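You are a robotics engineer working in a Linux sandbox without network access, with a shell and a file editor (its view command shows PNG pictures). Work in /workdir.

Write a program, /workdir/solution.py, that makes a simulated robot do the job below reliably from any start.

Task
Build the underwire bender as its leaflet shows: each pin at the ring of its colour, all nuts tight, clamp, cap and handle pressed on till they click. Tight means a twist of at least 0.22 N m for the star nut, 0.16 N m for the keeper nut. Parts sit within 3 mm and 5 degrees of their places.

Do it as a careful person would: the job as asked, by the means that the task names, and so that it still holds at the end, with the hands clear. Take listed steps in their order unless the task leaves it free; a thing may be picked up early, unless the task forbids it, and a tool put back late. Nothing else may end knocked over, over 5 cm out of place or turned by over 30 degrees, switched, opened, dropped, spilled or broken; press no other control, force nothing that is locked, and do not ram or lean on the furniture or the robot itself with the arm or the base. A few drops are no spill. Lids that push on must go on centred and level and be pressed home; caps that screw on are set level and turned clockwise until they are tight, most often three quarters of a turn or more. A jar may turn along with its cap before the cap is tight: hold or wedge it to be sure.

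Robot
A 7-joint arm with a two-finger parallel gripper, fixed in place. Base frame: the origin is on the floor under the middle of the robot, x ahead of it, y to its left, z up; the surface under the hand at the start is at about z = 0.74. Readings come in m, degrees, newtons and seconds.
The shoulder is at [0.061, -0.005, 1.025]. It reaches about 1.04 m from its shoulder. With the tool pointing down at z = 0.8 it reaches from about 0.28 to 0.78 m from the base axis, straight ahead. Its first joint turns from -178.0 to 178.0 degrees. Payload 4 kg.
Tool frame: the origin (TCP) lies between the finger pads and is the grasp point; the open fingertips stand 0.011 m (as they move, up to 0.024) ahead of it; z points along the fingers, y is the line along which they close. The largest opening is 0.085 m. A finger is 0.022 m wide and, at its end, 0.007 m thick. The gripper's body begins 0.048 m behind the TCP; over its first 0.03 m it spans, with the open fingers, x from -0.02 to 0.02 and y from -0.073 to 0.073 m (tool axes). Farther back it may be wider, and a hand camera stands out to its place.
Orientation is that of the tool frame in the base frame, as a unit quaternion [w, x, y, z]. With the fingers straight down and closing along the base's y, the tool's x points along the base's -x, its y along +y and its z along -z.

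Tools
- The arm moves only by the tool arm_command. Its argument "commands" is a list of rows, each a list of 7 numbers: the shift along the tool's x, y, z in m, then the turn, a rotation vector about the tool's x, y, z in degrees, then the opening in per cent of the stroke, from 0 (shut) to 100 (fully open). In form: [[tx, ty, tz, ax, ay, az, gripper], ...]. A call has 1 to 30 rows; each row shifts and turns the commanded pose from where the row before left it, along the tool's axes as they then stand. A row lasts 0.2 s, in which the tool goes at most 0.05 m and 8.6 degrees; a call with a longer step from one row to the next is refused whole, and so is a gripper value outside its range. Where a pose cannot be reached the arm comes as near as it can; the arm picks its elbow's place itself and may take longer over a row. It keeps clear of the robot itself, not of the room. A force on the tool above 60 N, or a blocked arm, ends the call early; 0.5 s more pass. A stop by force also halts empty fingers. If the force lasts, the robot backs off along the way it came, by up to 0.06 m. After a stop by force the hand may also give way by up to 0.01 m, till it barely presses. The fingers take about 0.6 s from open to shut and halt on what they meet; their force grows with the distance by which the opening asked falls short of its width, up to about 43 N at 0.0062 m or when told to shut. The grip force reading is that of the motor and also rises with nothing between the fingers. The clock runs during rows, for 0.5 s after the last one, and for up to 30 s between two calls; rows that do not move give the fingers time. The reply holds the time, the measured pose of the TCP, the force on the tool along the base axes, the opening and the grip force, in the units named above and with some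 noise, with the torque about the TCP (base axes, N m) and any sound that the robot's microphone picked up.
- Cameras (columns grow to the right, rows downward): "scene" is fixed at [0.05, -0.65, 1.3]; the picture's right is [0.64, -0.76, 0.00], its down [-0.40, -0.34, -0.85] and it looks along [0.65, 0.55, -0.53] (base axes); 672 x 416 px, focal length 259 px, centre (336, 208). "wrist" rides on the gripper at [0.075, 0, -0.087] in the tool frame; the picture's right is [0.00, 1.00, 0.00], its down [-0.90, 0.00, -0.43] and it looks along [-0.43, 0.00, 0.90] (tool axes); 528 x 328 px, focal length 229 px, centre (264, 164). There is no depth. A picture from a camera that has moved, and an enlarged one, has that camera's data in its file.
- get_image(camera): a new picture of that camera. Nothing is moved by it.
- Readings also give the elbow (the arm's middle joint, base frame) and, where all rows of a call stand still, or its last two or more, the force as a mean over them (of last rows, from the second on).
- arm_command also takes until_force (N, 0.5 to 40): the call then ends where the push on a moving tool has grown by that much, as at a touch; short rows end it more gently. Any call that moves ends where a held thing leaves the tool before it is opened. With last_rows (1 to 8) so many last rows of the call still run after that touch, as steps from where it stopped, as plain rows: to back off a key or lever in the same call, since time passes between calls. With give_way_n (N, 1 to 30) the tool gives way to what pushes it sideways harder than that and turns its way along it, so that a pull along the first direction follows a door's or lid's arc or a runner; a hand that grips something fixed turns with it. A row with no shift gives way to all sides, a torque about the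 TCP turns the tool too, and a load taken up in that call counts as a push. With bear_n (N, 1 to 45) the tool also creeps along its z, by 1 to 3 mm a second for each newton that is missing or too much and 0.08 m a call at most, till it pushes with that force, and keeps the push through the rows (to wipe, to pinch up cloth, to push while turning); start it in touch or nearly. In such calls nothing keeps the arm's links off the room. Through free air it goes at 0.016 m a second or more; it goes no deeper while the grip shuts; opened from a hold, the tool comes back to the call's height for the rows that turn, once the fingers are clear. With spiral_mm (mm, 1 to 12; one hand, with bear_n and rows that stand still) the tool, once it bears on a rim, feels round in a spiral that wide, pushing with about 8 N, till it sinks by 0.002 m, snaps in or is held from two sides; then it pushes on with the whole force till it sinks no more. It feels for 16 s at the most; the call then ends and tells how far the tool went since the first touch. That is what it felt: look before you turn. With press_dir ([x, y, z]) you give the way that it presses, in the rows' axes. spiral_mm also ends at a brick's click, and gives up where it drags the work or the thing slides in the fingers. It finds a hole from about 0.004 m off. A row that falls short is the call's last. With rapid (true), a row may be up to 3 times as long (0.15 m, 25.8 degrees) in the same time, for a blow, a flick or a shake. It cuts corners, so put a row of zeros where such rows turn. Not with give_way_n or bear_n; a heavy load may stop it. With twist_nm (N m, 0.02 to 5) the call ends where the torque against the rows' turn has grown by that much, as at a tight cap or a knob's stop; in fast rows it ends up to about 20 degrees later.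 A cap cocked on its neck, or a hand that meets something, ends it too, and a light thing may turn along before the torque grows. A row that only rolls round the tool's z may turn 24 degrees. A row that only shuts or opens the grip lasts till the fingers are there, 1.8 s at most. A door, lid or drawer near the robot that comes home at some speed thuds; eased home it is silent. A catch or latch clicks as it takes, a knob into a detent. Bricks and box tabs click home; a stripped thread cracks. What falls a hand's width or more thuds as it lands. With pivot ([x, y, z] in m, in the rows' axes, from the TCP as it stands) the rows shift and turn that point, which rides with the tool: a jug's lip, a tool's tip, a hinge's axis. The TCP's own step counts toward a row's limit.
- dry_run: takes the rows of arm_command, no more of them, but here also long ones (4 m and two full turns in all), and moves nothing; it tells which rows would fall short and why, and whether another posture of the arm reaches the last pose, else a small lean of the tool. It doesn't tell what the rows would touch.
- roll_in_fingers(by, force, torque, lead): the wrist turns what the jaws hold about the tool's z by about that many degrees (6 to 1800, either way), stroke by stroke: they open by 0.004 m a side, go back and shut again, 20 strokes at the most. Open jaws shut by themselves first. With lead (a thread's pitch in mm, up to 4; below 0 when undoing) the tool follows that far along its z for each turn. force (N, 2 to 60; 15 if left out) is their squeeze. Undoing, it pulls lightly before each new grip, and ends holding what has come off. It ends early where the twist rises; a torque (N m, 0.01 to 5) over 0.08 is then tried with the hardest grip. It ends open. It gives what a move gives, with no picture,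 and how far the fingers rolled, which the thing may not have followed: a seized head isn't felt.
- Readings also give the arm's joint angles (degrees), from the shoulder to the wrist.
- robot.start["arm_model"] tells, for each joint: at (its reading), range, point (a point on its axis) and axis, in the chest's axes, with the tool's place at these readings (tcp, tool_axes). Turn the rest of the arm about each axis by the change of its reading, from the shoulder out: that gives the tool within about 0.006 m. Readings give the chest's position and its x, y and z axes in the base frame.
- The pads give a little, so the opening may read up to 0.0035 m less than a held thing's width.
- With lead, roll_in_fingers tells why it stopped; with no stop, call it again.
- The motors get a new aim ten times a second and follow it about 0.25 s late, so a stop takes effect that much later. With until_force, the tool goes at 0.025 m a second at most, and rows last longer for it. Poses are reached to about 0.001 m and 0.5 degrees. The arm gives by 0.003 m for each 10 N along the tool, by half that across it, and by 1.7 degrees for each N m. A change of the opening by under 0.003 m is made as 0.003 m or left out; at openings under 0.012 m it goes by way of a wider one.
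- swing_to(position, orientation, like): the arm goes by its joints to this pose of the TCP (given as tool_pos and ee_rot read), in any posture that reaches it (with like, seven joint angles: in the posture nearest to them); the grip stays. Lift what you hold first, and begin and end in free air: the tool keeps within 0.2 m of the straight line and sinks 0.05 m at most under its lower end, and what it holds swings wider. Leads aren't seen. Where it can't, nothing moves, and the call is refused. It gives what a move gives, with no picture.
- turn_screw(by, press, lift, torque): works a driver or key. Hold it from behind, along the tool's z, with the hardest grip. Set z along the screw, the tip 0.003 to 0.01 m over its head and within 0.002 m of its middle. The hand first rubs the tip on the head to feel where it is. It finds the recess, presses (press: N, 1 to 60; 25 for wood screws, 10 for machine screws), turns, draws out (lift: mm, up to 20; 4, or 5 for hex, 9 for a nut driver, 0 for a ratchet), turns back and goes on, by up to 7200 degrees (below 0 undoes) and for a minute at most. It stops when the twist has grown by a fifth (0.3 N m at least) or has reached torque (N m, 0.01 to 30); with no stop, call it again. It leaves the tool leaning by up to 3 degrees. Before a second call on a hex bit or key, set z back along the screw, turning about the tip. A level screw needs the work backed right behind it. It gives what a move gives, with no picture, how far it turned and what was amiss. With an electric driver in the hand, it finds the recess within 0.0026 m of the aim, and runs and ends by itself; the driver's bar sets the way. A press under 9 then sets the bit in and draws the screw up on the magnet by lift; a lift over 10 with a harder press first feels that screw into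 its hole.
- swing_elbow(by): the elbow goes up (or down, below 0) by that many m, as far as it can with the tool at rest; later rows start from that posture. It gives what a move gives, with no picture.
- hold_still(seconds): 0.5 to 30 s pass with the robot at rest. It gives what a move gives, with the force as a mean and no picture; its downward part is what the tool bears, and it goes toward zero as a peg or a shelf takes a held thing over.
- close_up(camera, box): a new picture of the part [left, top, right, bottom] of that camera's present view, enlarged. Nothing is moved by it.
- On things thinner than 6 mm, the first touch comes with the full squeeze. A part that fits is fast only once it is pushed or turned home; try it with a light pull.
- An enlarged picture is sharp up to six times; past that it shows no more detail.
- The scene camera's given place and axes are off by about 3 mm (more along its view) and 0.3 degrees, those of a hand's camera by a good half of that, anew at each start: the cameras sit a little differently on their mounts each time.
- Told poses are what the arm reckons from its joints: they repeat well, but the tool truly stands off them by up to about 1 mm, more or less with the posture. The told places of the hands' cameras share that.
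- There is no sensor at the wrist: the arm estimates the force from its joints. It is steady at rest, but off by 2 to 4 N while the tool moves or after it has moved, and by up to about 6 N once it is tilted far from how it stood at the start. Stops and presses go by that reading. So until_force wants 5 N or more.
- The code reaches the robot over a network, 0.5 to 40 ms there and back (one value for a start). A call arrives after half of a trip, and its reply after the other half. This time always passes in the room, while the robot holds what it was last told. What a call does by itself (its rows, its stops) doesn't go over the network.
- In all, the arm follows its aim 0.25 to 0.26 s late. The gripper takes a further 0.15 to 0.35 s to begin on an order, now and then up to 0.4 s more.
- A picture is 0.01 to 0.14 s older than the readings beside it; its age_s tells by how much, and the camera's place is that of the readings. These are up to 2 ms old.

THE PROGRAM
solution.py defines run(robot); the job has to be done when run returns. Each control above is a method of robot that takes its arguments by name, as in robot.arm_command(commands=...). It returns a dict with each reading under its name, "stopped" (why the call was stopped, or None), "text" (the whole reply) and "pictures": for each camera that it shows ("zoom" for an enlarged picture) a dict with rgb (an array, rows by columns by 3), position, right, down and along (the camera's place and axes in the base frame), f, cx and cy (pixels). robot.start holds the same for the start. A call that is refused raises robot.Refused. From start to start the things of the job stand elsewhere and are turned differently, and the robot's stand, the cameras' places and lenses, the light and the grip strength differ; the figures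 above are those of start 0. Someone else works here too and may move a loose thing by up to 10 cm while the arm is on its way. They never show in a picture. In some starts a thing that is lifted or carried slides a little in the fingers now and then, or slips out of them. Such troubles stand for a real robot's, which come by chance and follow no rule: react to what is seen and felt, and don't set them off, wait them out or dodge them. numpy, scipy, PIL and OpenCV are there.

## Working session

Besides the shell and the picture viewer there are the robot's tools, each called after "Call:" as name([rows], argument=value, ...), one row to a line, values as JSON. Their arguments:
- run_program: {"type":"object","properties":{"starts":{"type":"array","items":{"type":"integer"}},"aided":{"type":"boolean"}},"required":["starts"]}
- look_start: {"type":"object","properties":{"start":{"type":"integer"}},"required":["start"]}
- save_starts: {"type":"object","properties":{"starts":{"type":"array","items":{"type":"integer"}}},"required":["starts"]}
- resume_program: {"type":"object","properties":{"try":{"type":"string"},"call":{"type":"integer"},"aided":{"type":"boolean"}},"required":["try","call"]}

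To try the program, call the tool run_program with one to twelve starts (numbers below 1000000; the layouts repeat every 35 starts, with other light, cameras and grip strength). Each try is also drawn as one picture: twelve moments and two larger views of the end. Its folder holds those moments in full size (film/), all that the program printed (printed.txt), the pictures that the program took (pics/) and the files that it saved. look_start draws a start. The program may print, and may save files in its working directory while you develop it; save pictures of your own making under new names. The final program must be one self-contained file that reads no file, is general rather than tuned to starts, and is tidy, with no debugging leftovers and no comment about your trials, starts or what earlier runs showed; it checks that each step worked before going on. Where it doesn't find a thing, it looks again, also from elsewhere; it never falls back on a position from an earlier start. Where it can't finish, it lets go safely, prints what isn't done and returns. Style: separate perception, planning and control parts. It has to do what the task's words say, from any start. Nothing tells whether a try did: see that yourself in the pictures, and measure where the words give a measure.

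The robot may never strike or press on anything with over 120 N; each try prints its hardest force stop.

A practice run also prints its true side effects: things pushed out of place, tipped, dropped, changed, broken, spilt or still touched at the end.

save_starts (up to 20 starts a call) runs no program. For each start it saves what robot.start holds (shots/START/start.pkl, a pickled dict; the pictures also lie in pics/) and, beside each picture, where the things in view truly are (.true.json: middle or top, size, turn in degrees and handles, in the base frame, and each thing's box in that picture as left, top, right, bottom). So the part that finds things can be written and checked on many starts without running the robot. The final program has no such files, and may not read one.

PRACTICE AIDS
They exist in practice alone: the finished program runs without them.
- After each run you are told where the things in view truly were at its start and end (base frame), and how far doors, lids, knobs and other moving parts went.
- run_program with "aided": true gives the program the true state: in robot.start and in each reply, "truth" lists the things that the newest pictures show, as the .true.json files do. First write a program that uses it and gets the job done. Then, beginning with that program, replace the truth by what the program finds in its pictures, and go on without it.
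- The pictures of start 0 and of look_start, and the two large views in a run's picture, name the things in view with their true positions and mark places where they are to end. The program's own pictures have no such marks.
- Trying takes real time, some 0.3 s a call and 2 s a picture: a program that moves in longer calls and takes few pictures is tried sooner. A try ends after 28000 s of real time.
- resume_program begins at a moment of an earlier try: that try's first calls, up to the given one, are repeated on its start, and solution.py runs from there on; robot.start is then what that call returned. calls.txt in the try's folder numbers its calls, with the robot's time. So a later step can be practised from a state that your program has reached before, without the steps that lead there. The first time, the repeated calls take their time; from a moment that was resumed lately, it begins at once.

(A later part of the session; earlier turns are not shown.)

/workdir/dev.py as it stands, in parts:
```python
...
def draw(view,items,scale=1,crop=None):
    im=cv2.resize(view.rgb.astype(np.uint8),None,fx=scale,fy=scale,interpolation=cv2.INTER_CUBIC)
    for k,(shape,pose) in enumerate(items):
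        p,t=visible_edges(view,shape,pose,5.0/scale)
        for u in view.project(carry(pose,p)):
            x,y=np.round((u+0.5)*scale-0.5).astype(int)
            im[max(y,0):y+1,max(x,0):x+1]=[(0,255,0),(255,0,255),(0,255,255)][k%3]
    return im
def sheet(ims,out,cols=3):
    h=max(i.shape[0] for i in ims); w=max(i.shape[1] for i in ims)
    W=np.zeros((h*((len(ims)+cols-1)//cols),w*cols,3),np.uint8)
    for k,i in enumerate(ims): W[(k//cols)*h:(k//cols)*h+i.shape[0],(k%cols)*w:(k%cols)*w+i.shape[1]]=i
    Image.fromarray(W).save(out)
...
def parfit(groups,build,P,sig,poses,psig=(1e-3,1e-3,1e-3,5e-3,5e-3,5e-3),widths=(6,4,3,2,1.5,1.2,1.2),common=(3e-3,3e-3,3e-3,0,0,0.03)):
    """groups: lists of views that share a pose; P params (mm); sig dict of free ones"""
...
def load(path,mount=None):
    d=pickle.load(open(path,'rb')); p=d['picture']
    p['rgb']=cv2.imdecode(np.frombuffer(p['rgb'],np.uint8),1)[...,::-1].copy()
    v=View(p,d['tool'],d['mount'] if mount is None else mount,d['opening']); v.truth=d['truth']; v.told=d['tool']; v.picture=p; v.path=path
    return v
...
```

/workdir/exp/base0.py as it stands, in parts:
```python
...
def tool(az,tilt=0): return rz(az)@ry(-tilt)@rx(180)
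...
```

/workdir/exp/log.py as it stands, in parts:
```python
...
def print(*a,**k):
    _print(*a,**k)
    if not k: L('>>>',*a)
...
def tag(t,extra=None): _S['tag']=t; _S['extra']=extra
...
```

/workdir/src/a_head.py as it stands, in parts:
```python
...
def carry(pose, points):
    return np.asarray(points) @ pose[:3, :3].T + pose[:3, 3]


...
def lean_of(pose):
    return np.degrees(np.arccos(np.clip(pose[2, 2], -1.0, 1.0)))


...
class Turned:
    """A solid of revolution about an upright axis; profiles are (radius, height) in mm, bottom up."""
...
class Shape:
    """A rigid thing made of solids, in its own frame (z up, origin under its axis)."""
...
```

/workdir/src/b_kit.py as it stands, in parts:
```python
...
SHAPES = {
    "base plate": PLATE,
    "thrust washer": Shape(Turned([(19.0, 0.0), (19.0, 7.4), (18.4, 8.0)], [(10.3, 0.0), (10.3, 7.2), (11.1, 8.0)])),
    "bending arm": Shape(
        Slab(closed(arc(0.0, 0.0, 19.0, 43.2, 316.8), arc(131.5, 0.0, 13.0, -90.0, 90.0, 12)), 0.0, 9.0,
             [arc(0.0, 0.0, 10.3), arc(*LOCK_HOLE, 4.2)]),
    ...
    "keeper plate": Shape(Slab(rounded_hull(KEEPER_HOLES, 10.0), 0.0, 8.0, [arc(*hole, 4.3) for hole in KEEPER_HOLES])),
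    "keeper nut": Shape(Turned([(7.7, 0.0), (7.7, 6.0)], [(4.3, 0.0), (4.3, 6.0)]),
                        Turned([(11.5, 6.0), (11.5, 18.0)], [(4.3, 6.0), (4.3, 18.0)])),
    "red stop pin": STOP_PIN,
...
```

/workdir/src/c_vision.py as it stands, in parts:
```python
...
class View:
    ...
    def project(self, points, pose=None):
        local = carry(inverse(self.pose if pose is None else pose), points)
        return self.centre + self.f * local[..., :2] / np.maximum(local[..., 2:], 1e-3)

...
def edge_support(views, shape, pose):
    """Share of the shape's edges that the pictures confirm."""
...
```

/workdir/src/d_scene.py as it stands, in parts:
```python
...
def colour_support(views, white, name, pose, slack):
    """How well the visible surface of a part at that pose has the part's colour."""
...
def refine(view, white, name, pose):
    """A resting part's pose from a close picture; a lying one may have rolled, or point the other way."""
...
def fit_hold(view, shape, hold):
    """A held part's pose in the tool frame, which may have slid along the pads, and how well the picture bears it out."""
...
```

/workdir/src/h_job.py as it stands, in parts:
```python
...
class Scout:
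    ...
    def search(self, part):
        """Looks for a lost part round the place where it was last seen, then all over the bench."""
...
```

```bash
cd /workdir && cat dev.py && cat exp/show2.py && cat exp/ov2.py && python3 -m exp.show2 '025_start51/v(093|094|095|096|097|099|100|138|140)' 3 0.8
```

```text
import glob, json, pickle, sys, time
from PIL import Image
def _load():
    return '\n'.join(open(f).read() for f in sorted(glob.glob('/workdir/src/[a-z]_*.py')))
exec(compile(_load(),'src','exec'),globals())
def pic(path):
    if path.endswith('.png'): path=path[:-4]
    d=json.load(open(path+'.json')); d['rgb']=np.array(Image.open(path+'.png').convert('RGB')); return d
def toolpose(d):
    q=d['ee_rot']; return frame(d['tool_pos'],Rotation.from_quat([*q[1:],q[0]]).as_matrix())
def draw(view,items,scale=1,crop=None):
    im=cv2.resize(view.rgb.astype(np.uint8),None,fx=scale,fy=scale,interpolation=cv2.INTER_CUBIC)
    for k,(shape,pose) in enumerate(items):
        p,t=visible_edges(view,shape,pose,5.0/scale)
        for u in view.project(carry(pose,p)):
            x,y=np.round((u+0.5)*scale-0.5).astype(int)
            im[max(y,0):y+1,max(x,0):x+1]=[(0,255,0),(255,0,255),(0,255,255)][k%3]
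    return im
def sheet(ims,out,cols=3):
    h=max(i.shape[0] for i in ims); w=max(i.shape[1] for i in ims)
    W=np.zeros((h*((len(ims)+cols-1)//cols),w*cols,3),np.uint8)
    for k,i in enumerate(ims): W[(k//cols)*h:(k//cols)*h+i.shape[0],(k%cols)*w:(k%cols)*w+i.shape[1]]=i
    Image.fromarray(W).save(out)
def ortho(view,pose,z,x0,x1,y0,y1,s,grid=10):
    xs=np.arange(x0,x1,1/s); ys=np.arange(y1,y0,-1/s)
    X,Y=np.meshgrid(xs,ys)
    P=carry(pose,np.dstack([X,Y,np.full_like(X,z)])*MM)
    im=sample(view.rgb,view.project(P)).clip(0,255).astype(np.uint8).copy()
    if grid:
        for x in range(int(np.ceil(x0/grid))*grid,int(x1),grid):
            c=int(round((x-x0)*s)); im[::4,c]=(0,255,255); cv2.putText(im,str(x),(c+1,10),0,0.35,(255,255,0))
        for y in range(int(np.ceil(y0/grid+1e-6))*grid,int(y1),grid):
            c=int(round((y1-y)*s)); im[c,::4]=(0,255,255); cv2.putText(im,str(y),(1,c-1),0,0.35,(255,255,0))
    return im
def raw_edges(shape,eye,step):
    found=[p for s in shape.solids for p in s.edges(eye,step)]
    return np.vstack([p for p,_ in found]),np.vstack([t for _,t in found])
def parfit(groups,build,P,sig,poses,psig=(1e-3,1e-3,1e-3,5e-3,5e-3,5e-3),widths=(6,4,3,2,1.5,1.2,1.2),common=(3e-3,3e-3,3e-3,0,0,0.03)):
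    """groups: lists of views that share a pose; P params (mm); sig dict of free ones"""
    names=list(sig); P=dict(P); poses=list(poses); n=len(names); G=len(groups)
    spread=np.array([sig[k] for k in names]+list(psig)*G+[max(c,1e-9) for c in common]); moved=np.zeros(len(spread))
    for w in widths:
        shape=build(P); alts=[build({**P,k:P[k]+1e-4}) for k in names]; M=[]
        for g,views in enumerate(groups):
            pose=poses[g]
            for v in views:
                eye=carry(inverse(pose),v.eye); step=3.01*v.pixel_size(carry(pose,shape.middle))
                p,t=raw_edges(shape,eye,step); ok=~shape.blocks(p,eye)&v.shows(carry(pose,p))
                if ok.sum()<5: continue
                W=carry(pose,p[ok]); px,nr=image_normals(v,W,t[ok]@pose[:3,:3].T)
                Jm=motion_jacobian(v,W,nr,pose[:3,3]); J=np.zeros((ok.sum(),len(spread)))
                J[:,n+6*g:n+6*g+6]=Jm; J[:,-6:]=Jm
                for i,a in enumerate(alts):
                    q,_=raw_edges(a,eye,step)
                    if q.shape==p.shape: J[:,i]=(((q-p)[ok]@pose[:3,:3].T)*Jm[:,:3]).sum(1)/1e-4
                M.append((J,*edge_peaks(v,px,nr,2.5*w+1)))
        st=settle(M,spread,moved,np.geomspace(w,max(w/1.5,0.8),5)); moved+=st
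        for i,k in enumerate(names): P[k]+=st[i]
        poses=[nudged(poses[g],st[n+6*g:n+6*g+6]+st[-6:],poses[g][:3,3]) for g in range(G)]
    print({k:round(float(P[k]),2) for k in names})
    return P,poses

def view_of(d,mount=MOUNT): return View(d,toolpose(d),mount,d['grip_width'])

def load(path,mount=None):
    d=pickle.load(open(path,'rb')); p=d['picture']
    p['rgb']=cv2.imdecode(np.frombuffer(p['rgb'],np.uint8),1)[...,::-1].copy()
    v=View(p,d['tool'],d['mount'] if mount is None else mount,d['opening']); v.truth=d['truth']; v.told=d['tool']; v.picture=p; v.path=path
    return v
def loads(run,tag='',mount=None): return [load(f,mount) for f in sorted(glob.glob(f'/workdir/runs/{run}/v*_{tag}*.pkl'))]
np.set_printoptions(precision=2,suppress=True,linewidth=200)

def restore(run,name):
    st=pickle.load(open(f'/workdir/runs/{run}/state_{name}.pkl','rb'))
    b=Bench(st['parts'][0][1])
    for p,(n,pose,seated,last) in zip(b.parts,st['parts']): p.pose,p.seated,p.last_seen=pose,seated,last
    b.white,b.top,b.rings,b.clutter=st['white'],st['top'],st['rings'],st['clutter']
    return b,st
def reach_of(start): return Reach(pickle.load(open(f'/workdir/shots/{start%35}/start.pkl','rb')))
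def pf(b,p): return np.round(carry(inverse(b.plate),p)*1e3,1)
from dev import *
import re
pat=sys.argv[1]; cols=int(sys.argv[2]) if len(sys.argv)>2 else 4; sc=float(sys.argv[3]) if len(sys.argv)>3 else 0.6
ims=[]
for f in sorted(glob.glob('runs/*/v*.pkl')):
    if re.search(pat,f):
        im=cv2.resize(load(f).rgb.astype(np.uint8),None,fx=sc,fy=sc,interpolation=cv2.INTER_AREA); cv2.putText(im,f[5:-4].replace('start',''),(3,12),0,0.42,(255,0,255)); ims.append(im)
sheet(ims,'v/a.png',cols); print(len(ims))
from dev import *
ims=[]
for f in sys.argv[1:]:
    run,n=f.split('/'); f=glob.glob(f'runs/{run}/v{n}*')[0]
    d=pickle.load(open(f,'rb')); v=load(f); tag=f.split('/')[-1][5:-4]; kind,name=tag.split('_',1); name=name.replace('_',' '); sh=SHAPES[name]
    st=pickle.load(open(f'runs/{run}/state_step00.pkl','rb'))
    if kind=='pre':
        g=d['extra']; p=rate([v],st['white'],name,g,on_bench(3*MM,3.0,0.4*MM),10.0,2.0).pose
    elif kind=='hand':
        g=v.tool@d['extra']; p=v.tool@fit_hold(v,sh,d['extra'])[0]
    print(f,'e %.2f c %.2f'%(edge_support([v],sh,p),colour_support([v],st['white'],name,p,2.0)))
    im=draw(v,[(sh,p)],2); c=(v.project(carry(p,sh.middle))*2).astype(int)
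    im=cv2.copyMakeBorder(im,300,300,300,300,0); ims.append(im[c[1]+300-280:c[1]+300+280,c[0]+300-130:c[0]+300+130])
sheet(ims,'v/a.png',6)
9
```

```bash
cd /workdir && cat src/e_plan.py src/f_grasp.py
```

```text
# ======================================================================== planning

def tool_rotation(azimuth, tilt=0.0, roll=0.0):
    """Fingers down with the camera toward the azimuth; a positive tilt leans the fingers that way."""
    return turn("z", azimuth) @ turn("y", -tilt) @ turn("x", 180.0 + roll)


def tool_angles(pose):
    azimuth, pitch, roll = Rotation.from_matrix(pose[:3, :3] @ turn("x", 180.0)).as_euler("ZYX", degrees=True)
    return np.array([azimuth, -pitch, roll])


class Reach:
    """The arm's kinematics in its elbow-up posture."""

    def __init__(self, start):
        chest = frame(start["chest position"], np.array(start["chest axes"]).T)
        points = carry(chest, start["arm_model"]["point"])
        self.shoulder = np.array([*points[0, :2], points[1, 2]])
        self.upper, self.fore = np.linalg.norm(points[3] - points[1]), np.linalg.norm(points[5] - points[3])
        self.hand = np.linalg.norm(carry(chest, start["arm_model"]["tcp"]) - points[5])

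    def bearing(self, point):
        return np.degrees(np.arctan2(point[1] - self.shoulder[1], point[0] - self.shoulder[0]))

    def radius(self, point):
        return np.linalg.norm(np.asarray(point)[..., :2] - self.shoulder[:2], axis=-1)

    def joints(self, poses):
        """Joint angles for an array of tool poses; the elbow's is negative where they are too far."""
        poses = np.asarray(poses)
        wrist = poses[:, :3, 3] - self.hand * poses[:, :3, 2] - self.shoulder
        span, a, b = np.linalg.norm(wrist, axis=1), self.upper, self.fore
        base = np.arctan2(wrist[:, 1], wrist[:, 0])
        elbow = np.arccos(np.clip((span ** 2 - a * a - b * b) / (2 * a * b), -1.0, 1.0))
        shoulder = np.arccos(wrist[:, 2] / span) - np.arctan2(b * np.sin(elbow), a + b * np.cos(elbow))
        forearm = Rotation.from_euler("ZY", np.column_stack([base, shoulder + elbow])).as_matrix()
        rest = forearm.transpose(0, 2, 1) @ poses[:, :3, :3] @ turn("z", 180.0)
        return np.degrees(np.column_stack([
            base, shoulder, 0.0 * base, np.where(span < a + b, elbow, -1.0), -np.arctan2(rest[:, 1, 2], rest[:, 0, 2]),
            np.arccos(np.clip(rest[:, 2, 2], -1.0, 1.0)), -np.arctan2(rest[:, 2, 1], -rest[:, 2, 0])]))

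    def slack(self, poses):
        """Degrees left to the nearest joint limit or singular posture."""
        q = self.joints(poses)
        return np.min([170.0 - np.abs(q[:, 0]), q[:, 1] - 6.0, q[:, 3] - 14.0, 141.0 - q[:, 3], 105.0 - np.abs(q[:, 4]),
                       q[:, 5] - 12.0, 114.0 - q[:, 5], 158.0 - np.abs(q[:, 6])], axis=0)

    def at_radius(self, point, radius):
        """The point moved toward or away from the arm's base."""
        return point + (radius - self.radius(point)) * unit((point - self.shoulder) * (1.0, 1.0, 0.0))

    def blend(self, start, goal):
        """Poses along a line that bows round the base; the wrist turns the way that stays inside its range."""
        ends = [tool_angles(pose) for pose in (start, goal)]
        for angles, pose in zip(ends, (start, goal)):
            bearing = self.bearing(pose[:3, 3])
            angles[0] = bearing + wrapped(angles[0] - bearing)
        way, least = goal[:3, 3] - start[:3, 3], min(self.radius(start[:3, 3]), self.radius(goal[:3, 3]), 0.42)
        count = int(max(np.linalg.norm(way) / 0.02, np.linalg.norm(ends[1] - ends[0]) / 4.0)) + 1
        poses = []
        for share in np.arange(1, count + 1) / count:
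            point = start[:3, 3] + share * way
            angles = ends[0] + share * (ends[1] - ends[0])
            poses.append(frame(self.at_radius(point, max(self.radius(point), least)), tool_rotation(*angles)))
        return poses


FINGER_GAP = 4.0 * MM
HOVER = 50.0 * MM
TILTS = (0, 10, -10, 20, -20, 30, -30, 35, -35, 40, -40, 45, -45, 50, 55)


def hand_boxes(*openings):
    """Rows of (low corner, high corner) in the tool frame."""
    boxes = np.array([box for opening in openings for box in finger_boxes(opening)] + BODY_BOXES) * MM
    return np.stack([boxes[:, 0::2], boxes[:, 1::2]], 1)


def load_box(shape, hold):
    points = carry(hold, shape.surface)
    return np.array([[points.min(0), points.max(0)]])


def spans(tool, boxes):
    """Lowest and highest coordinates of each box in the base frame."""
    middles, halves = carry(tool, boxes.mean(1)), (boxes[:, 1] - boxes[:, 0]) / 2.0 @ np.abs(tool[:3, :3]).T
    return middles - halves, middles + halves


def clearance(tool, boxes, points, limit, above=-np.inf):
    """Least distance, up to the limit, from the boxes to those points that stand above a height."""
    low, high = spans(tool, boxes)
    least, most = low.min(0) - limit, high.max(0) + limit
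    points = points[points[:, 2] > max(least[2], above)]
    points = points[((points > least) & (points < most)).all(1)]
    local, found = carry(inverse(tool), points).astype(np.float32), limit
    for box, bottom in zip(boxes.astype(np.float32), low[:, 2]):
        near = local[points[:, 2] > bottom - limit]
        if len(near):
            gaps = np.maximum(np.maximum(box[0] - near, near - box[1]), 0.0)
            found = min(found, float(np.sqrt(np.einsum("ij,ij->i", gaps, gaps).min())))
    return found


def pinch_azimuths(pinch, pose):
    """The tool's azimuths at which level jaws meet the faces squarely."""
    if pinch.across is None and abs(pose[2, 2]) > 0.96:
        return np.arange(0.0, 360.0, 10.0)
    across = unit(np.cross(pose[:3, 2], UP)) if pinch.across is None else pose[:3, :3] @ pinch.across
    return heading(across) + np.array([-90.0, 90.0]) if abs(across[2]) < 0.25 else np.empty(0)


def pinch_pose(pinch, shape, pose, azimuth, tilt, deepest=1.0):
    """The tool's pose for a pinch: the pads cover the faces and stay off whatever the part rests on.

    On a lying part they also keep back from the end that they point to, so that it can be stood on that end.
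    """
    point = carry(pose, np.array(pinch.point) * MM)
    rotation, tip = tool_rotation(azimuth, tilt), fingertip(pinch.width * MM)
    anchor = rotation @ (-PAD_HALF_WIDTH * np.clip(tilt / 50.0, -1.0, 1.0), 0.0, tip)
    lowest, foremost = (rotation @ (side * PAD_HALF_WIDTH * np.sign(tilt), 0.0, tip) for side in (-1.0, 1.0))
    depth = pinch.depth * MM
    if pose[2, 2] < 0.96:
        depth = min(point[2] - carry(pose, shape.surface)[:, 2].min() - 1.5 * MM, 12.0 * MM)
    if abs(pose[2, 2]) < 0.7 and pinch.across is None and tilt:
        ahead = unit(rotation[:, 2] * (1.0, 1.0, 0.0))
        room = ((carry(pose, shape.surface) - point) @ ahead).max() - 1.5 * MM
        anchor = anchor + max((foremost - anchor) @ ahead - room, 0.0) * ahead
    return frame(point - (anchor[0], anchor[1], min(depth, deepest) + lowest[2]), rotation)


def squared_up(hold, pinch):
    """A part's pose in the tool frame once the closing pads have centred and squared it."""
    point = carry(hold, np.array(pinch.point) * MM)
    if pinch.across is None:
        axis = hold[:3, 2]
        step = np.cross(axis, unit(axis * (1.0, 0.0, 1.0)))
    else:
        across = unit(hold[:3, :3] @ pinch.across)
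        step = np.cross(across, (0.0, np.sign(across[1]), 0.0))
    return nudged(hold, np.array([0.0, -point[1], 0.0, *step]), point)


@dataclass
class Move:
    """A way to take a part and to set it down."""
    pinch: Pinch
    pick: np.ndarray
    hold: np.ndarray
    place: np.ndarray
    cost: float

    @property
    def opening(self):
        return min(self.pinch.width * MM + 2.0 * FINGER_GAP, STROKE)


class Planner:
    """Chooses grasps, places and routes that the arm can reach and that keep the hand clear."""
    AMPLE, LEAST, ROUTE_GAP = 9.0 * MM, 1.5 * MM, 14.0 * MM

    def __init__(self, reach, bench):
        self.reach, self.bench = reach, bench

    def posture_costs(self, tools, rise):
        """What each pose costs the arm, there and that much higher up."""
        tools = np.array(tools)
        raised = tools.copy()
        raised[:, 2, 3] += rise
        slack = np.minimum(self.reach.slack(tools), self.reach.slack(raised))
        lean = np.degrees(np.arccos(np.clip(-tools[:, 2, 2], -1.0, 1.0)))
        wrist = self.reach.joints(tools)[:, 6]
        costs = (lean / 12.0) ** 2 + (wrist / 100.0) ** 2 + 0.02 * np.maximum(16.0 - slack, 0.0) ** 2
        return np.where(slack > 0.0, costs, np.inf)

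    def crowding(self, tool, boxes, points):
        """What the hand's nearness to other things costs at a grasp."""
        bottoms = spans(tool, boxes)[0][:, 2]
        pads, body = bottoms[:-len(BODY_BOXES)].min(), bottoms[-len(BODY_BOXES):].min()
        gap = clearance(tool, boxes, points, self.AMPLE, min(pads, body - 2.0 * self.AMPLE))
        if pads < self.bench.z + 0.3 * MM or body < self.bench.z + 2.0 * self.AMPLE or gap < self.LEAST:
            return np.inf
        return 0.5 * ((self.AMPLE - gap) / MM) ** 2

    def cheapest(self, tools, costs, boxes, points):
        best = (np.inf, None)
        for index in np.argsort(costs):
            if costs[index] >= best[0]:
                break
            total = costs[index] + self.crowding(tools[index], boxes, points)
            if total < best[0]:
                best = (total, tools[index])
        return best

    def grasps(self, part):
        """(cost, pinch, tool pose) of the grasps within reach, the cheapest first."""
        depths = [(0.0, 1.0)] + [(8.0, 3.5 * MM)] * bool(part.pose[2, 2] < 0.96)
        found = [(pinch.cost + cost, pinch, pinch_pose(pinch, part.shape, part.pose, azimuth, tilt, deepest))
                 for pinch in PINCHES[part.name] for azimuth in pinch_azimuths(pinch, part.pose)
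                 for tilt in TILTS for cost, deepest in depths]
        efforts = self.posture_costs([tool for _, _, tool in found], HOVER) if found else []
        return sorted(((cost + effort, pinch, tool) for effort, (cost, pinch, tool) in zip(efforts, found) if effort < np.inf),
                      key=lambda grasp: grasp[0])

    def placing(self, part, pinch, hold, goals, rise, most_lean, points):
        """(cost, tool pose) of the best way to bring a held part to one of the goals, given as (cost, pose)."""
        spins = [flat(0, 0, 0, spin) for spin in (range(0, 360, 10) if part.is_round else [0])]
        tools = np.array([goal @ spin for _, goal in goals for spin in spins]) @ inverse(hold)
        costs = np.repeat([cost for cost, _ in goals], len(spins)) + self.posture_costs(tools, rise)
        costs[(-tools[:, 2, 2] < np.cos(np.radians(most_lean + 0.5))) | (np.abs(tools[:, 2, 1]) > 0.1)] = np.inf
        width = pinch.width * MM
        return self.cheapest(tools, costs, hand_boxes(width, width + 2.0 * FINGER_GAP), points)

    def move(self, part, goals, rise, most_lean):
        """The cheapest way to take a part to one of the goals, or None."""
        points, own = self.bench.obstacles(part), carry(part.pose, part.shape.surface)
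        if not goals:
            return None
        best, known = Move(None, None, None, None, np.inf), {}
        for cost, pinch, tool in self.grasps(part):
            if cost >= best.cost:
                break
            hold = squared_up(inverse(tool) @ part.pose, pinch)
            key = (pinch, *np.round(hold[:3, 2:] if part.is_round else hold[:3], 3).ravel())
            if key not in known:
                known[key] = self.placing(part, pinch, hold, goals, rise, most_lean, points)
            cost, place = cost + known[key][0], known[key][1]
            if cost < best.cost:
                width = pinch.width * MM
                opened = min(width + 2.0 * FINGER_GAP, STROKE)
                cost += self.crowding(tool, hand_boxes(width, opened), points)
                if cost < best.cost and clearance(tool, hand_boxes(opened), own, MM) >= 0.8 * MM:
                    best = Move(pinch, tool, hold, place, cost)
        return best if best.cost < np.inf else None

    def spots(self, part, near):
        """(cost, point) of a few free places on the bench where the arm works at ease."""
        grid = np.mgrid[-0.36:0.36:0.012, -0.24:0.12:0.012].reshape(2, -1).T
        points = carry(self.bench.origin, np.column_stack([grid, np.zeros(len(grid))]))
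        inside = [self.bench.inset(point) for point in points]
        planned = [carry(self.bench.seat(step), SHAPES[step.name].surface) for step in STEPS if step.carrier is None]
        room = cKDTree(np.vstack([self.bench.obstacles(part), *planned])[:, :2]).query(points[:, :2], distance_upper_bound=0.2)[0]
        room = np.minimum(np.minimum(room, inside), 0.2) - part.shape.size.max() / 2.0
        costs = (np.maximum(0.045 - room, 0.0) / 0.01) ** 2 + np.linalg.norm(points - near, axis=1) / 0.2
        costs += (np.maximum(np.abs(self.reach.radius(points) - 0.5) - 0.08, 0.0) / 0.02) ** 2
        costs[room < 0.012] = np.inf
        found = []
        while len(found) < 4 and costs.min() < np.inf:
            index = costs.argmin()
            found.append((costs[index], points[index]))
            costs[np.linalg.norm(points - points[index], axis=1) < 0.06] = np.inf
        return found

    def standing(self, part, near):
        """Goals that stand a part upright on a free place."""
        yaws = [0.0] if part.is_round else np.arange(0.0, 360.0, 15.0)
        middle = frame(-part.shape.middle * (1.0, 1.0, 0.0))
        return [(cost, flat(*point, yaw) @ middle) for cost, point in self.spots(part, near) for yaw in yaws]

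    def lying(self, part, near):
        """Goals that lay a round part down so that it can next be taken from its top end and stood up."""
        pinch, points, goals = PINCHES[part.name][0], self.bench.obstacles(part), []
        boxes = hand_boxes(pinch.width * MM + 2.0 * FINGER_GAP)
        for (cost, point), azimuth in itertools.product(self.spots(part, near), range(0, 360, 20)):
            axes = turn("z", azimuth) @ turn("y", -90.0)
            goal = frame(point + part.shape.size[0] / 2.0 * UP - axes @ part.shape.middle, axes)
            tool = pinch_pose(pinch, part.shape, goal, azimuth, 45.0)
            cost += self.posture_costs([tool], HOVER)[0]
            if cost < np.inf:
                goals.append((cost + self.crowding(tool, boxes, points), goal))
        return [goal for goal in goals if goal[0] < np.inf]

    def _ease(self, part, points):
        """The cost of the best grasp of a part among these obstacles."""
        best = np.inf
        for cost, pinch, tool in self.grasps(part):
            if cost >= best:
                break
            width = pinch.width * MM
            best = min(best, cost + self.crowding(tool, hand_boxes(width, width + 2.0 * FINGER_GAP), points))
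        return best

    def neighbours(self, points, within):
        """(distance, part) of the loose parts of the kit that lie so near to some points, the nearest first."""
        tree = cKDTree(points[:, :2])
        found = [(tree.query(part.points[:, :2], distance_upper_bound=within)[0].min(), part)
                 for part in self.bench.located() if part.name in PINCHES and not part.seated]
        return sorted((pair for pair in found if pair[0] < within), key=lambda pair: pair[0])

    def shut_in(self, step):
        """The loose parts that would be hard to get at once the step is done."""
        added = carry(self.bench.seat(step), SHAPES[step.name].surface)
        found = []
        for distance, part in self.neighbours(added, 0.07):
            points = self.bench.obstacles(part)
            if part.name != step.name and (distance < 4.0 * MM or self._ease(part, np.vstack([points, added]))
                                           > max(self._ease(part, points) + 6.0, 18.0)):
                found.append(part)
        return found

    def staging(self, part):
        """A move that leaves a part easier to take: upright in the open, or else lying ready to be stood up.

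        A pin is only stood on its tip if it stands already.
        """
        move = None
        if part.name not in PINS or lean_of(part.pose) < 10.0:
            move = self.move(part, self.standing(part, part.middle), HOVER, max(TILTS))
        if move is None and part.is_round:
            move = self.move(part, self.lying(part, part.middle), HOVER, max(TILTS))
        return move

    def pressing(self, part):
        """A tool pose that sets the shut fingertips on top of a part, or None."""
        top = carry(part.pose, part.shape.box[1] * UP)
        rotations = [tool_rotation(azimuth, tilt) for azimuth in range(0, 360, 10) for tilt in (0, 10, -10, 20)]
        tools = [frame(top - fingertip(0.0) * rotation[:, 2], rotation) for rotation in rotations]
        return self.cheapest(tools, self.posture_costs(tools, HOVER), hand_boxes(0.0), self.bench.obstacles(part))[1]

    def viewpoint(self, spot, height):
        """A tool pose from which the camera looks at a spot on the bench from about that height, or None."""
        tools, costs = [], []
        for slant, swerve, drop in itertools.product(range(-35, 45, 5), range(-60, 61, 30), (0.0, 0.04)):
            rotation = tool_rotation(yaw_of(self.bench.plate) + 90.0 + swerve, CAMERA_TILT + slant)
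            along = rotation @ MOUNT[:3, 2]
            tools.append(frame(spot + along * (height - drop) / along[2] - rotation @ MOUNT[:3, 3], rotation))
            costs.append((slant / 15.0) ** 2 + (swerve / 30.0) ** 2 + drop / 0.04)
        costs = np.where(self.reach.slack(tools) > 8.0, costs, np.inf)
        boxes, points = hand_boxes(STROKE), self.bench.obstacles()
        return next((tools[index] for index in np.argsort(costs) if costs[index] < np.inf
                     and clearance(tools[index], boxes, points, 0.025) >= 0.025), None)

    def _way_out(self, end, level, pull, upright):
        """Two poses: straight up toward a level as far as the arm goes, then on that level, drawn in and perhaps upright."""
        steps = [shifted(end, share * (level - end[2, 3]) * UP) for share in np.linspace(0.0, 1.0, 6)]
        slack = self.reach.slack(steps)
        above = steps[np.flatnonzero(slack >= min(slack[0], 0.0) - 2.0)[-1]]
        radius = self.reach.radius(end[:3, 3])
        point = self.reach.at_radius(steps[-1][:3, 3], max(radius - pull, min(radius + pull, 0.45)))
        return above, frame(point, tool_rotation(tool_angles(end)[0]) if upright else end[:3, :3])

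    def route(self, start, goal, boxes):
        """Waypoints up, across and down, as low and as straight as keeps the hand and its load clear."""
        points, least_slack = self.bench.obstacles(), min(0.0, self.reach.slack([start, goal]).min()) - 4.0
        hang = min(spans(frame(rotation=end[:3, :3]), boxes)[0][:, 2].min() for end in (start, goal))
        lowest = max(start[2, 3], goal[2, 3], self.bench.z + self.ROUTE_GAP - hang)
        ways = itertools.product((0.0, 0.015, 0.03, 0.05, 0.08, 0.12, 0.2), (0.0, 0.05, 0.1, 0.2), (False, True))
        for rise, pull, upright in sorted(ways, key=lambda way: way[0] + 0.7 * way[1] + 0.03 * way[2]):
            out, back = (self._way_out(end, lowest + rise, pull, upright) for end in (start, goal))
            corners = [*out, *back[::-1]]
            path = corners[:1] + [pose for a, b in zip(corners, corners[1:])
                                  if not np.allclose(a, b) for pose in self.reach.blend(a, b)]
            if self.reach.slack(path).min() > least_slack and self._is_clear(path, boxes, points):
                return [*path, goal]
        raise Trouble("there is no clear way for the hand")

    def _is_clear(self, path, boxes, points):
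        """Whether a path keeps its distance; it may begin and end nearer to things than that."""
        ends = [(end[:3, 3], clearance(end, boxes, points, self.ROUTE_GAP)) for end in (path[0], path[-1])]
        for tool in path:
            wanted = min(max(gap - MM, 3.0 * MM) + 0.1 * np.linalg.norm(tool[:3, 3] - place) for place, gap in ends)
            wanted = min(wanted, self.ROUTE_GAP)
            if clearance(tool, boxes, points, wanted) < wanted or spans(tool, boxes)[0][:, 2].min() < self.bench.z + 8.0 * MM:
                return False
        return True
```

View /workdir/v/a.png

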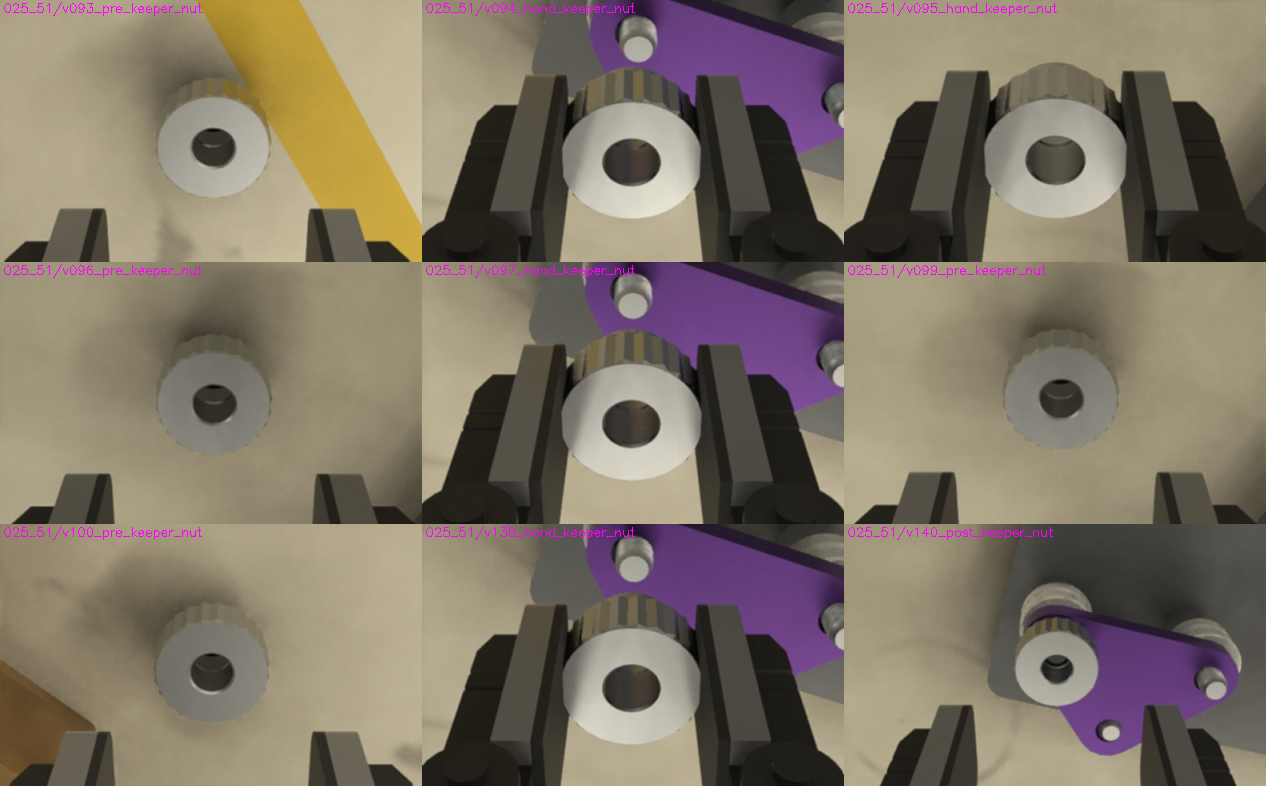

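```bash
cd /workdir && cat > exp/ov3.py <<'EOF'
from dev import *
ims=[]
for f in sys.argv[2:]:
    run,n=f.split('/'); f=glob.glob(f'runs/{run}/v{n}*')[0]
    d=pickle.load(open(f,'rb')); v=load(f); tag=f.split('/')[-1][5:-4]; kind,name=tag.split('_',1); name=name.replace('_',' '); sh=SHAPES[name]
    st=pickle.load(open(f'runs/{run}/state_step00.pkl','rb'))
    if kind=='pre':
        g=d['extra']; p=refine(v,st['white'],name,g).pose
    elif kind=='hand':
        g=v.tool@d['extra']; p=v.tool@fit_hold(v,sh,d['extra'])[0]
    print(f,'e %.2f c %.2f'%(edge_support([v],sh,p),colour_support([v],st['white'],name,p,2.0)))
    im=draw(v,[(sh,p)]+[(sh,g)]*(sys.argv[1]=='1'),2); c=(v.project(carry(p,sh.middle))*2).astype(int)
    im=cv2.copyMakeBorder(im,300,300,300,300,0); ims.append(im[c[1]+300-240:c[1]+300+240,c[0]+300-210:c[0]+300+210])
sheet(ims,'v/a.png',3)
EOF
python3 -m exp.ov3 1 025_start51/093 025_start51/094 025_start51/095 025_start51/096 025_start51/097 025_start51/138
```

```text
runs/025_start51/v093_pre_keeper_nut.pkl e 0.58 c 0.59
runs/025_start51/v094_hand_keeper_nut.pkl e 0.59 c 0.64
runs/025_start51/v095_hand_keeper_nut.pkl e 0.60 c 0.68
runs/025_start51/v096_pre_keeper_nut.pkl e 0.50 c 0.76
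runs/025_start51/v097_hand_keeper_nut.pkl e 0.57 c 0.67
runs/025_start51/v138_hand_keeper_nut.pkl e 0.55 c 0.63
```

View /workdir/v/a.png

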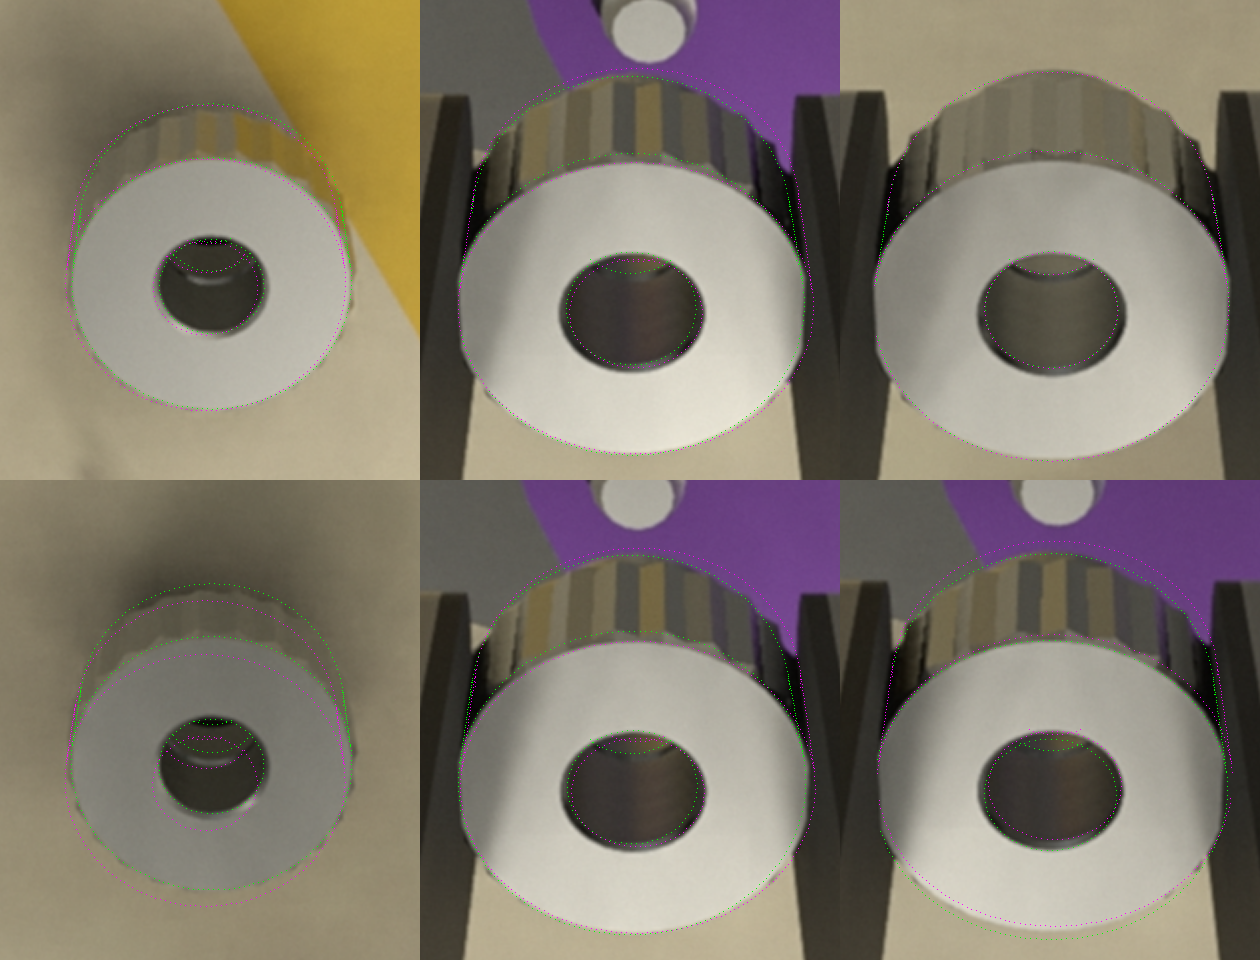

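```bash
cd /workdir && cat > exp/nutfit.py <<'EOF'
from dev import *
groups=[];poses=[]
for f in sorted(glob.glob('runs/02[05]*/v*_pre_keeper_nut.pkl'))[:200]:
    d=pickle.load(open(f,'rb')); v=load(f); run=f.split('/')[1]
    if lean_of(d['extra'])>1: continue
    st=pickle.load(open(f'runs/{run}/state_step00.pkl','rb'))
    s=refine(v,st['white'],'keeper nut',d['extra'])
    if s.score<0.38: continue
    groups.append([v]); p=s.pose.copy(); p[2,3]=st['parts'][0][1][2,3]-0.016; poses.append(p)
print(len(groups))
def build(P):
    k=lambda n:P[n]*1e3
    return Shape(Turned([(7.7,0),(7.7,k('z0'))],[(k('b1'),0),(k('b1'),k('z0'))],rims=[(7.7,0)]),
      Turned([(k('r0'),k('z0')),(k('r0'),k('z1')),(k('r1'),k('z2'))],[(k('b1'),k('z0')),(k('b1'),k('z2')-0.5),(k('b'),k('z2'))],rims=[(k('r0'),k('z0')),(k('r1'),k('z2')),(k('b'),k('z2'))]))
P=dict(z0=8e-3,r0=11.7e-3,z1=17.3e-3,r1=11.4e-3,z2=18e-3,b=4.7e-3,b1=4.3e-3)
P,ps=parfit(groups,build,P,dict(z0=2e-3,r1=.5e-3,b=.5e-3),poses,psig=(1e-3,1e-3,1e-4,1e-6,1e-6,1e-6),common=(0,0,0,0,0,0),widths=(3,2,1.5,1.2,1.2))
print({k:round(v*1e3,2) for k,v in P.items()})
sh=build(P)
print([round(edge_support(g,sh,p),2) for g,p in zip(groups,ps)])
ims=[]
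for g,p in list(zip(groups,ps))[::3][:9]:
    v=g[0]; im=draw(v,[(sh,p)],2); c=(v.project(carry(p,sh.middle))*2).astype(int)
    im=cv2.copyMakeBorder(im,300,300,300,300,0); ims.append(im[c[1]+300-190:c[1]+300+190,c[0]+300-190:c[0]+300+190])
sheet(ims,'v/a.png',3)
EOF
python3 -m exp.nutfit
```

```text
28
{'z0': 0.01, 'r1': 0.01, 'b': 0.0}
{'z0': np.float64(8.17), 'r0': 11.7, 'z1': 17.3, 'r1': np.float64(11.4), 'z2': 18.0, 'b': np.float64(4.7), 'b1': 4.3}
[0.79, 0.75, 0.83, 0.79, 0.79, 0.79, 0.73, 0.69, 0.76, 0.8, 0.74, 0.76, 0.64, 0.66, 0.78, 0.79, 0.8, 0.7, 0.71, 0.73, 0.6, 0.59, 0.61, 0.67, 0.65, 0.64, 0.74, 0.71]
```

View /workdir/v/a.png

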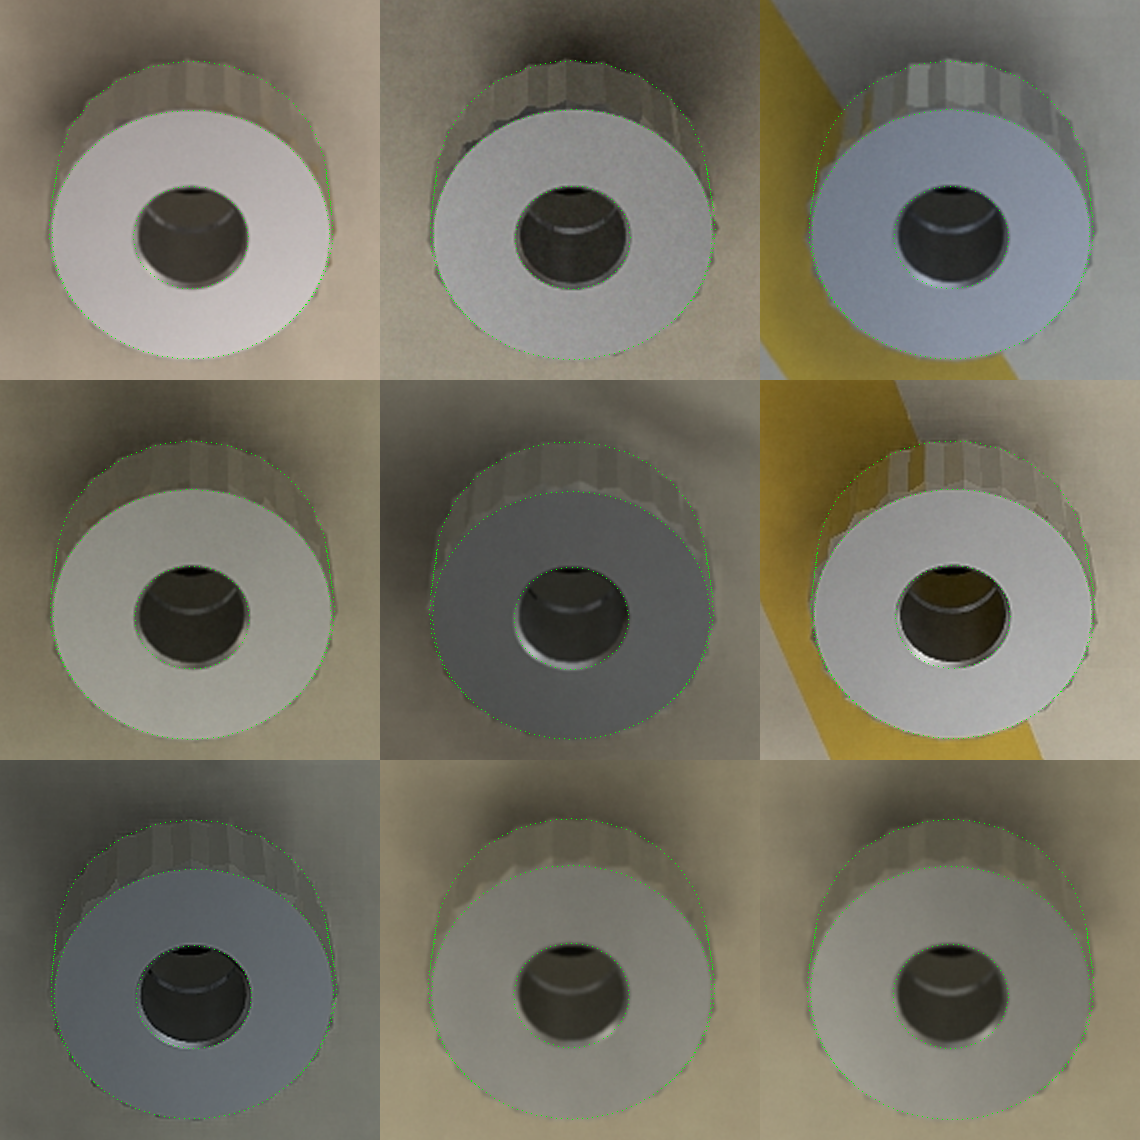

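```bash
cd /workdir && python3 - <<'EOF'
from exp.sub import *
sub('b','''    "keeper nut": Shape(Turned([(7.7, 0.0), (7.7, 6.0)], [(4.3, 0.0), (4.3, 6.0)]),
                        Turned([(11.5, 6.0), (11.5, 18.0)], [(4.3, 6.0), (4.3, 18.0)])),''',
'''    "keeper nut": Shape(Turned([(7.7, 0.0), (7.7, 8.0)], [(4.3, 0.0), (4.3, 8.0)]),
                        Turned([(11.7, 8.0), (11.7, 17.3), (11.4, 18.0)], [(4.3, 8.0), (4.3, 17.5), (4.7, 18.0)],
                               rims=[(11.7, 8.0), (11.4, 18.0), (4.7, 18.0)])),''')
EOF
cat > exp/stats.py <<'EOF'
from dev import *
import collections, re
pat=sys.argv[1]; only=sys.argv[2:] 
R=collections.defaultdict(list)
for f in sorted(glob.glob('runs/*/v*.pkl')):
    if not re.search(pat,f): continue
    tag=f.split('/')[-1][5:-4]
    if '_' not in tag: continue
    kind,name=tag.split('_',1); 
    if only and name not in only: continue
    name=name.replace('_',' ')
    if kind not in('pre','hand'): continue
    d=pickle.load(open(f,'rb')); v=load(f); run=f.split('/')[1]; sh=SHAPES[name]
    st=pickle.load(open(f'runs/{run}/state_step00.pkl','rb'))
    if kind=='pre':
        tr=[t for t in (d['truth']['things'] if isinstance(d['truth'],dict) else d['truth'] or []) if t['name']==name and np.linalg.norm(np.array(t['centre'])-carry(d['extra'],sh.middle))<0.012]
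        if not tr: continue
        v.screens[1:]=[(SHAPES[n],p) for n,p,_ in d['parts'] if p is not None and not np.allclose(p,d['extra'])]
        s=refine(v,st['white'],name,d['extra']); R[name,kind].append((s.score,edge_support([v],sh,s.pose),f))
    else:
        h,s=fit_hold(v,sh,d['extra']); R[name,kind].append((s,*((carry(h,sh.middle)-carry(d['extra'],sh.middle))*1e3),np.degrees(Rotation.from_matrix(h[:3,:3]@d['extra'][:3,:3].T).as_rotvec())[1],f))
for k in sorted(R):
    a=np.array([r[:-1] for r in R[k]]); 
    print('%-16s %-4s n=%2d'%(*k,len(a)),'min %.2f med %.2f'%(a[:,0].min(),np.median(a[:,0])),'mean',a[:,1:].mean(0),'sd',a[:,1:].std(0),R[k][a[:,0].argmin()][-1][5:22])
EOF
python3 -m exp.stats '02[05]_'
```

```text
Traceback (most recent call last):
  File "/workdir/exp/stats.py", line 14, in <module>
    st=pickle.load(open(f'runs/{run}/state_step00.pkl','rb'))
                   ~~~~^^^^^^^^^^^^^^^^^^^^^^^^^^^^^^^^^^^^^
FileNotFoundError: [Errno 2] No such file or directory: 'runs/017_start0/state_step00.pkl'
```

```bash
cd /workdir && python3 -m exp.stats 'runs/02[05]_'
```

```text
arm handle       hand n=26 min 0.70 med 0.80 mean [-0.04  0.12  0.01 -0.43] sd [0.21 0.45 0.02 1.3 ] 025_start51/v066_
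arm handle       pre  n=27 min 0.42 med 0.72 mean [0.84] sd [0.08] 020_start0/v048_p
bending arm      hand n=13 min 0.83 med 0.86 mean [-0.02  0.07  0.17  0.1 ] sd [0.23 0.21 0.65 0.29] 025_start39/v024_
bending arm      pre  n=14 min 0.70 med 0.80 mean [0.88] sd [0.04] 020_start19/v021_
bending roller   hand n=11 min 0.73 med 0.77 mean [-0.27 -0.03  0.11 -0.71] sd [0.19 0.18 0.03 0.18] 025_start51/v055_
bending roller   pre  n=11 min 0.61 med 0.66 mean [0.82] sd [0.04] 025_start54/v037_
black lock pin   hand n=17 min 0.65 med 0.78 mean [-0.19 -0.06  0.23  0.79] sd [0.61 0.32 0.82 1.48] 025_start54/v026_
black lock pin   pre  n=17 min 0.52 med 0.67 mean [0.77] sd [0.07] 025_start42/v027_
green stop pin   hand n= 8 min 0.59 med 0.65 mean [-0.22 -0.25  0.01 -0.28] sd [0.22 0.16 0.01 0.18] 020_start0/v099_h
green stop pin   pre  n= 8 min 0.48 med 0.52 mean [0.66] sd [0.03] 025_start54/v088_
guide roller     hand n=31 min 0.68 med 0.73 mean [-0.13 -0.06  0.15 -0.45] sd [0.29 0.2  0.23 0.18] 020_start19/v107_
guide roller     pre  n=31 min 0.58 med 0.68 mean [0.8] sd [0.03] 025_start54/v068_
keeper nut       hand n=28 min 0.71 med 0.78 mean [ 0.15 -0.04 -0.44  0.19] sd [0.87 0.19 0.82 2.02] 025_start37/v083_
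keeper nut       pre  n=24 min 0.52 med 0.61 mean [0.71] sd [0.06] 025_start51/v096_
keeper plate     hand n=11 min 0.81 med 0.87 mean [-0.09 -0.11  0.01 -0.29] sd [0.34 0.29 0.03 0.28] 025_start51/v090_
keeper plate     pre  n=12 min 0.78 med 0.85 mean [0.93] sd [0.03] 025_start51/v089_
red stop pin     hand n= 8 min 0.61 med 0.67 mean [-0.06 -0.14  0.02 -0.46] sd [0.2  0.25 0.02 0.21] 025_start39/v171_
red stop pin     pre  n= 8 min 0.63 med 0.66 mean [0.74] sd [0.02] 025_start39/v170_
roller cap       hand n=11 min 0.61 med 0.67 mean [-0.2  -0.05  0.03 -1.  ] sd [0.08 0.19 0.02 0.29] 025_start39/v058_
roller cap       pre  n=11 min 0.68 med 0.72 mean [0.82] sd [0.03] 025_start36/v061_
star nut         hand n=13 min 0.64 med 0.68 mean [-0.42  0.    0.27 -0.76] sd [0.43 0.18 0.47 0.41] 025_start51/v051_
star nut         pre  n=13 min 0.65 med 0.67 mean [0.75] sd [0.02] 025_start37/v035_
thrust washer    hand n=12 min 0.77 med 0.78 mean [-0.13 -0.02  0.06 -0.14] sd [0.2  0.18 0.04 0.25] 020_start7/v018_h
thrust washer    pre  n=12 min 0.61 med 0.71 mean [0.79] sd [0.04] 025_start51/v017_
wire clamp       hand n=11 min 0.60 med 0.67 mean [-0.33 -0.08  0.07 -1.1 ] sd [0.21 0.21 0.01 0.7 ] 025_start37/v044_
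wire clamp       pre  n=21 min 0.50 med 0.65 mean [0.75] sd [0.08] 025_start38/v053_
wire former      hand n=11 min 0.76 med 0.81 mean [-0.01 -0.02 -0.01 -0.09] sd [0.32 0.22 0.03 0.28] 025_start54/v030_
wire former      pre  n=11 min 0.64 med 0.77 mean [0.84] sd [0.05] 025_start37/v029_
```

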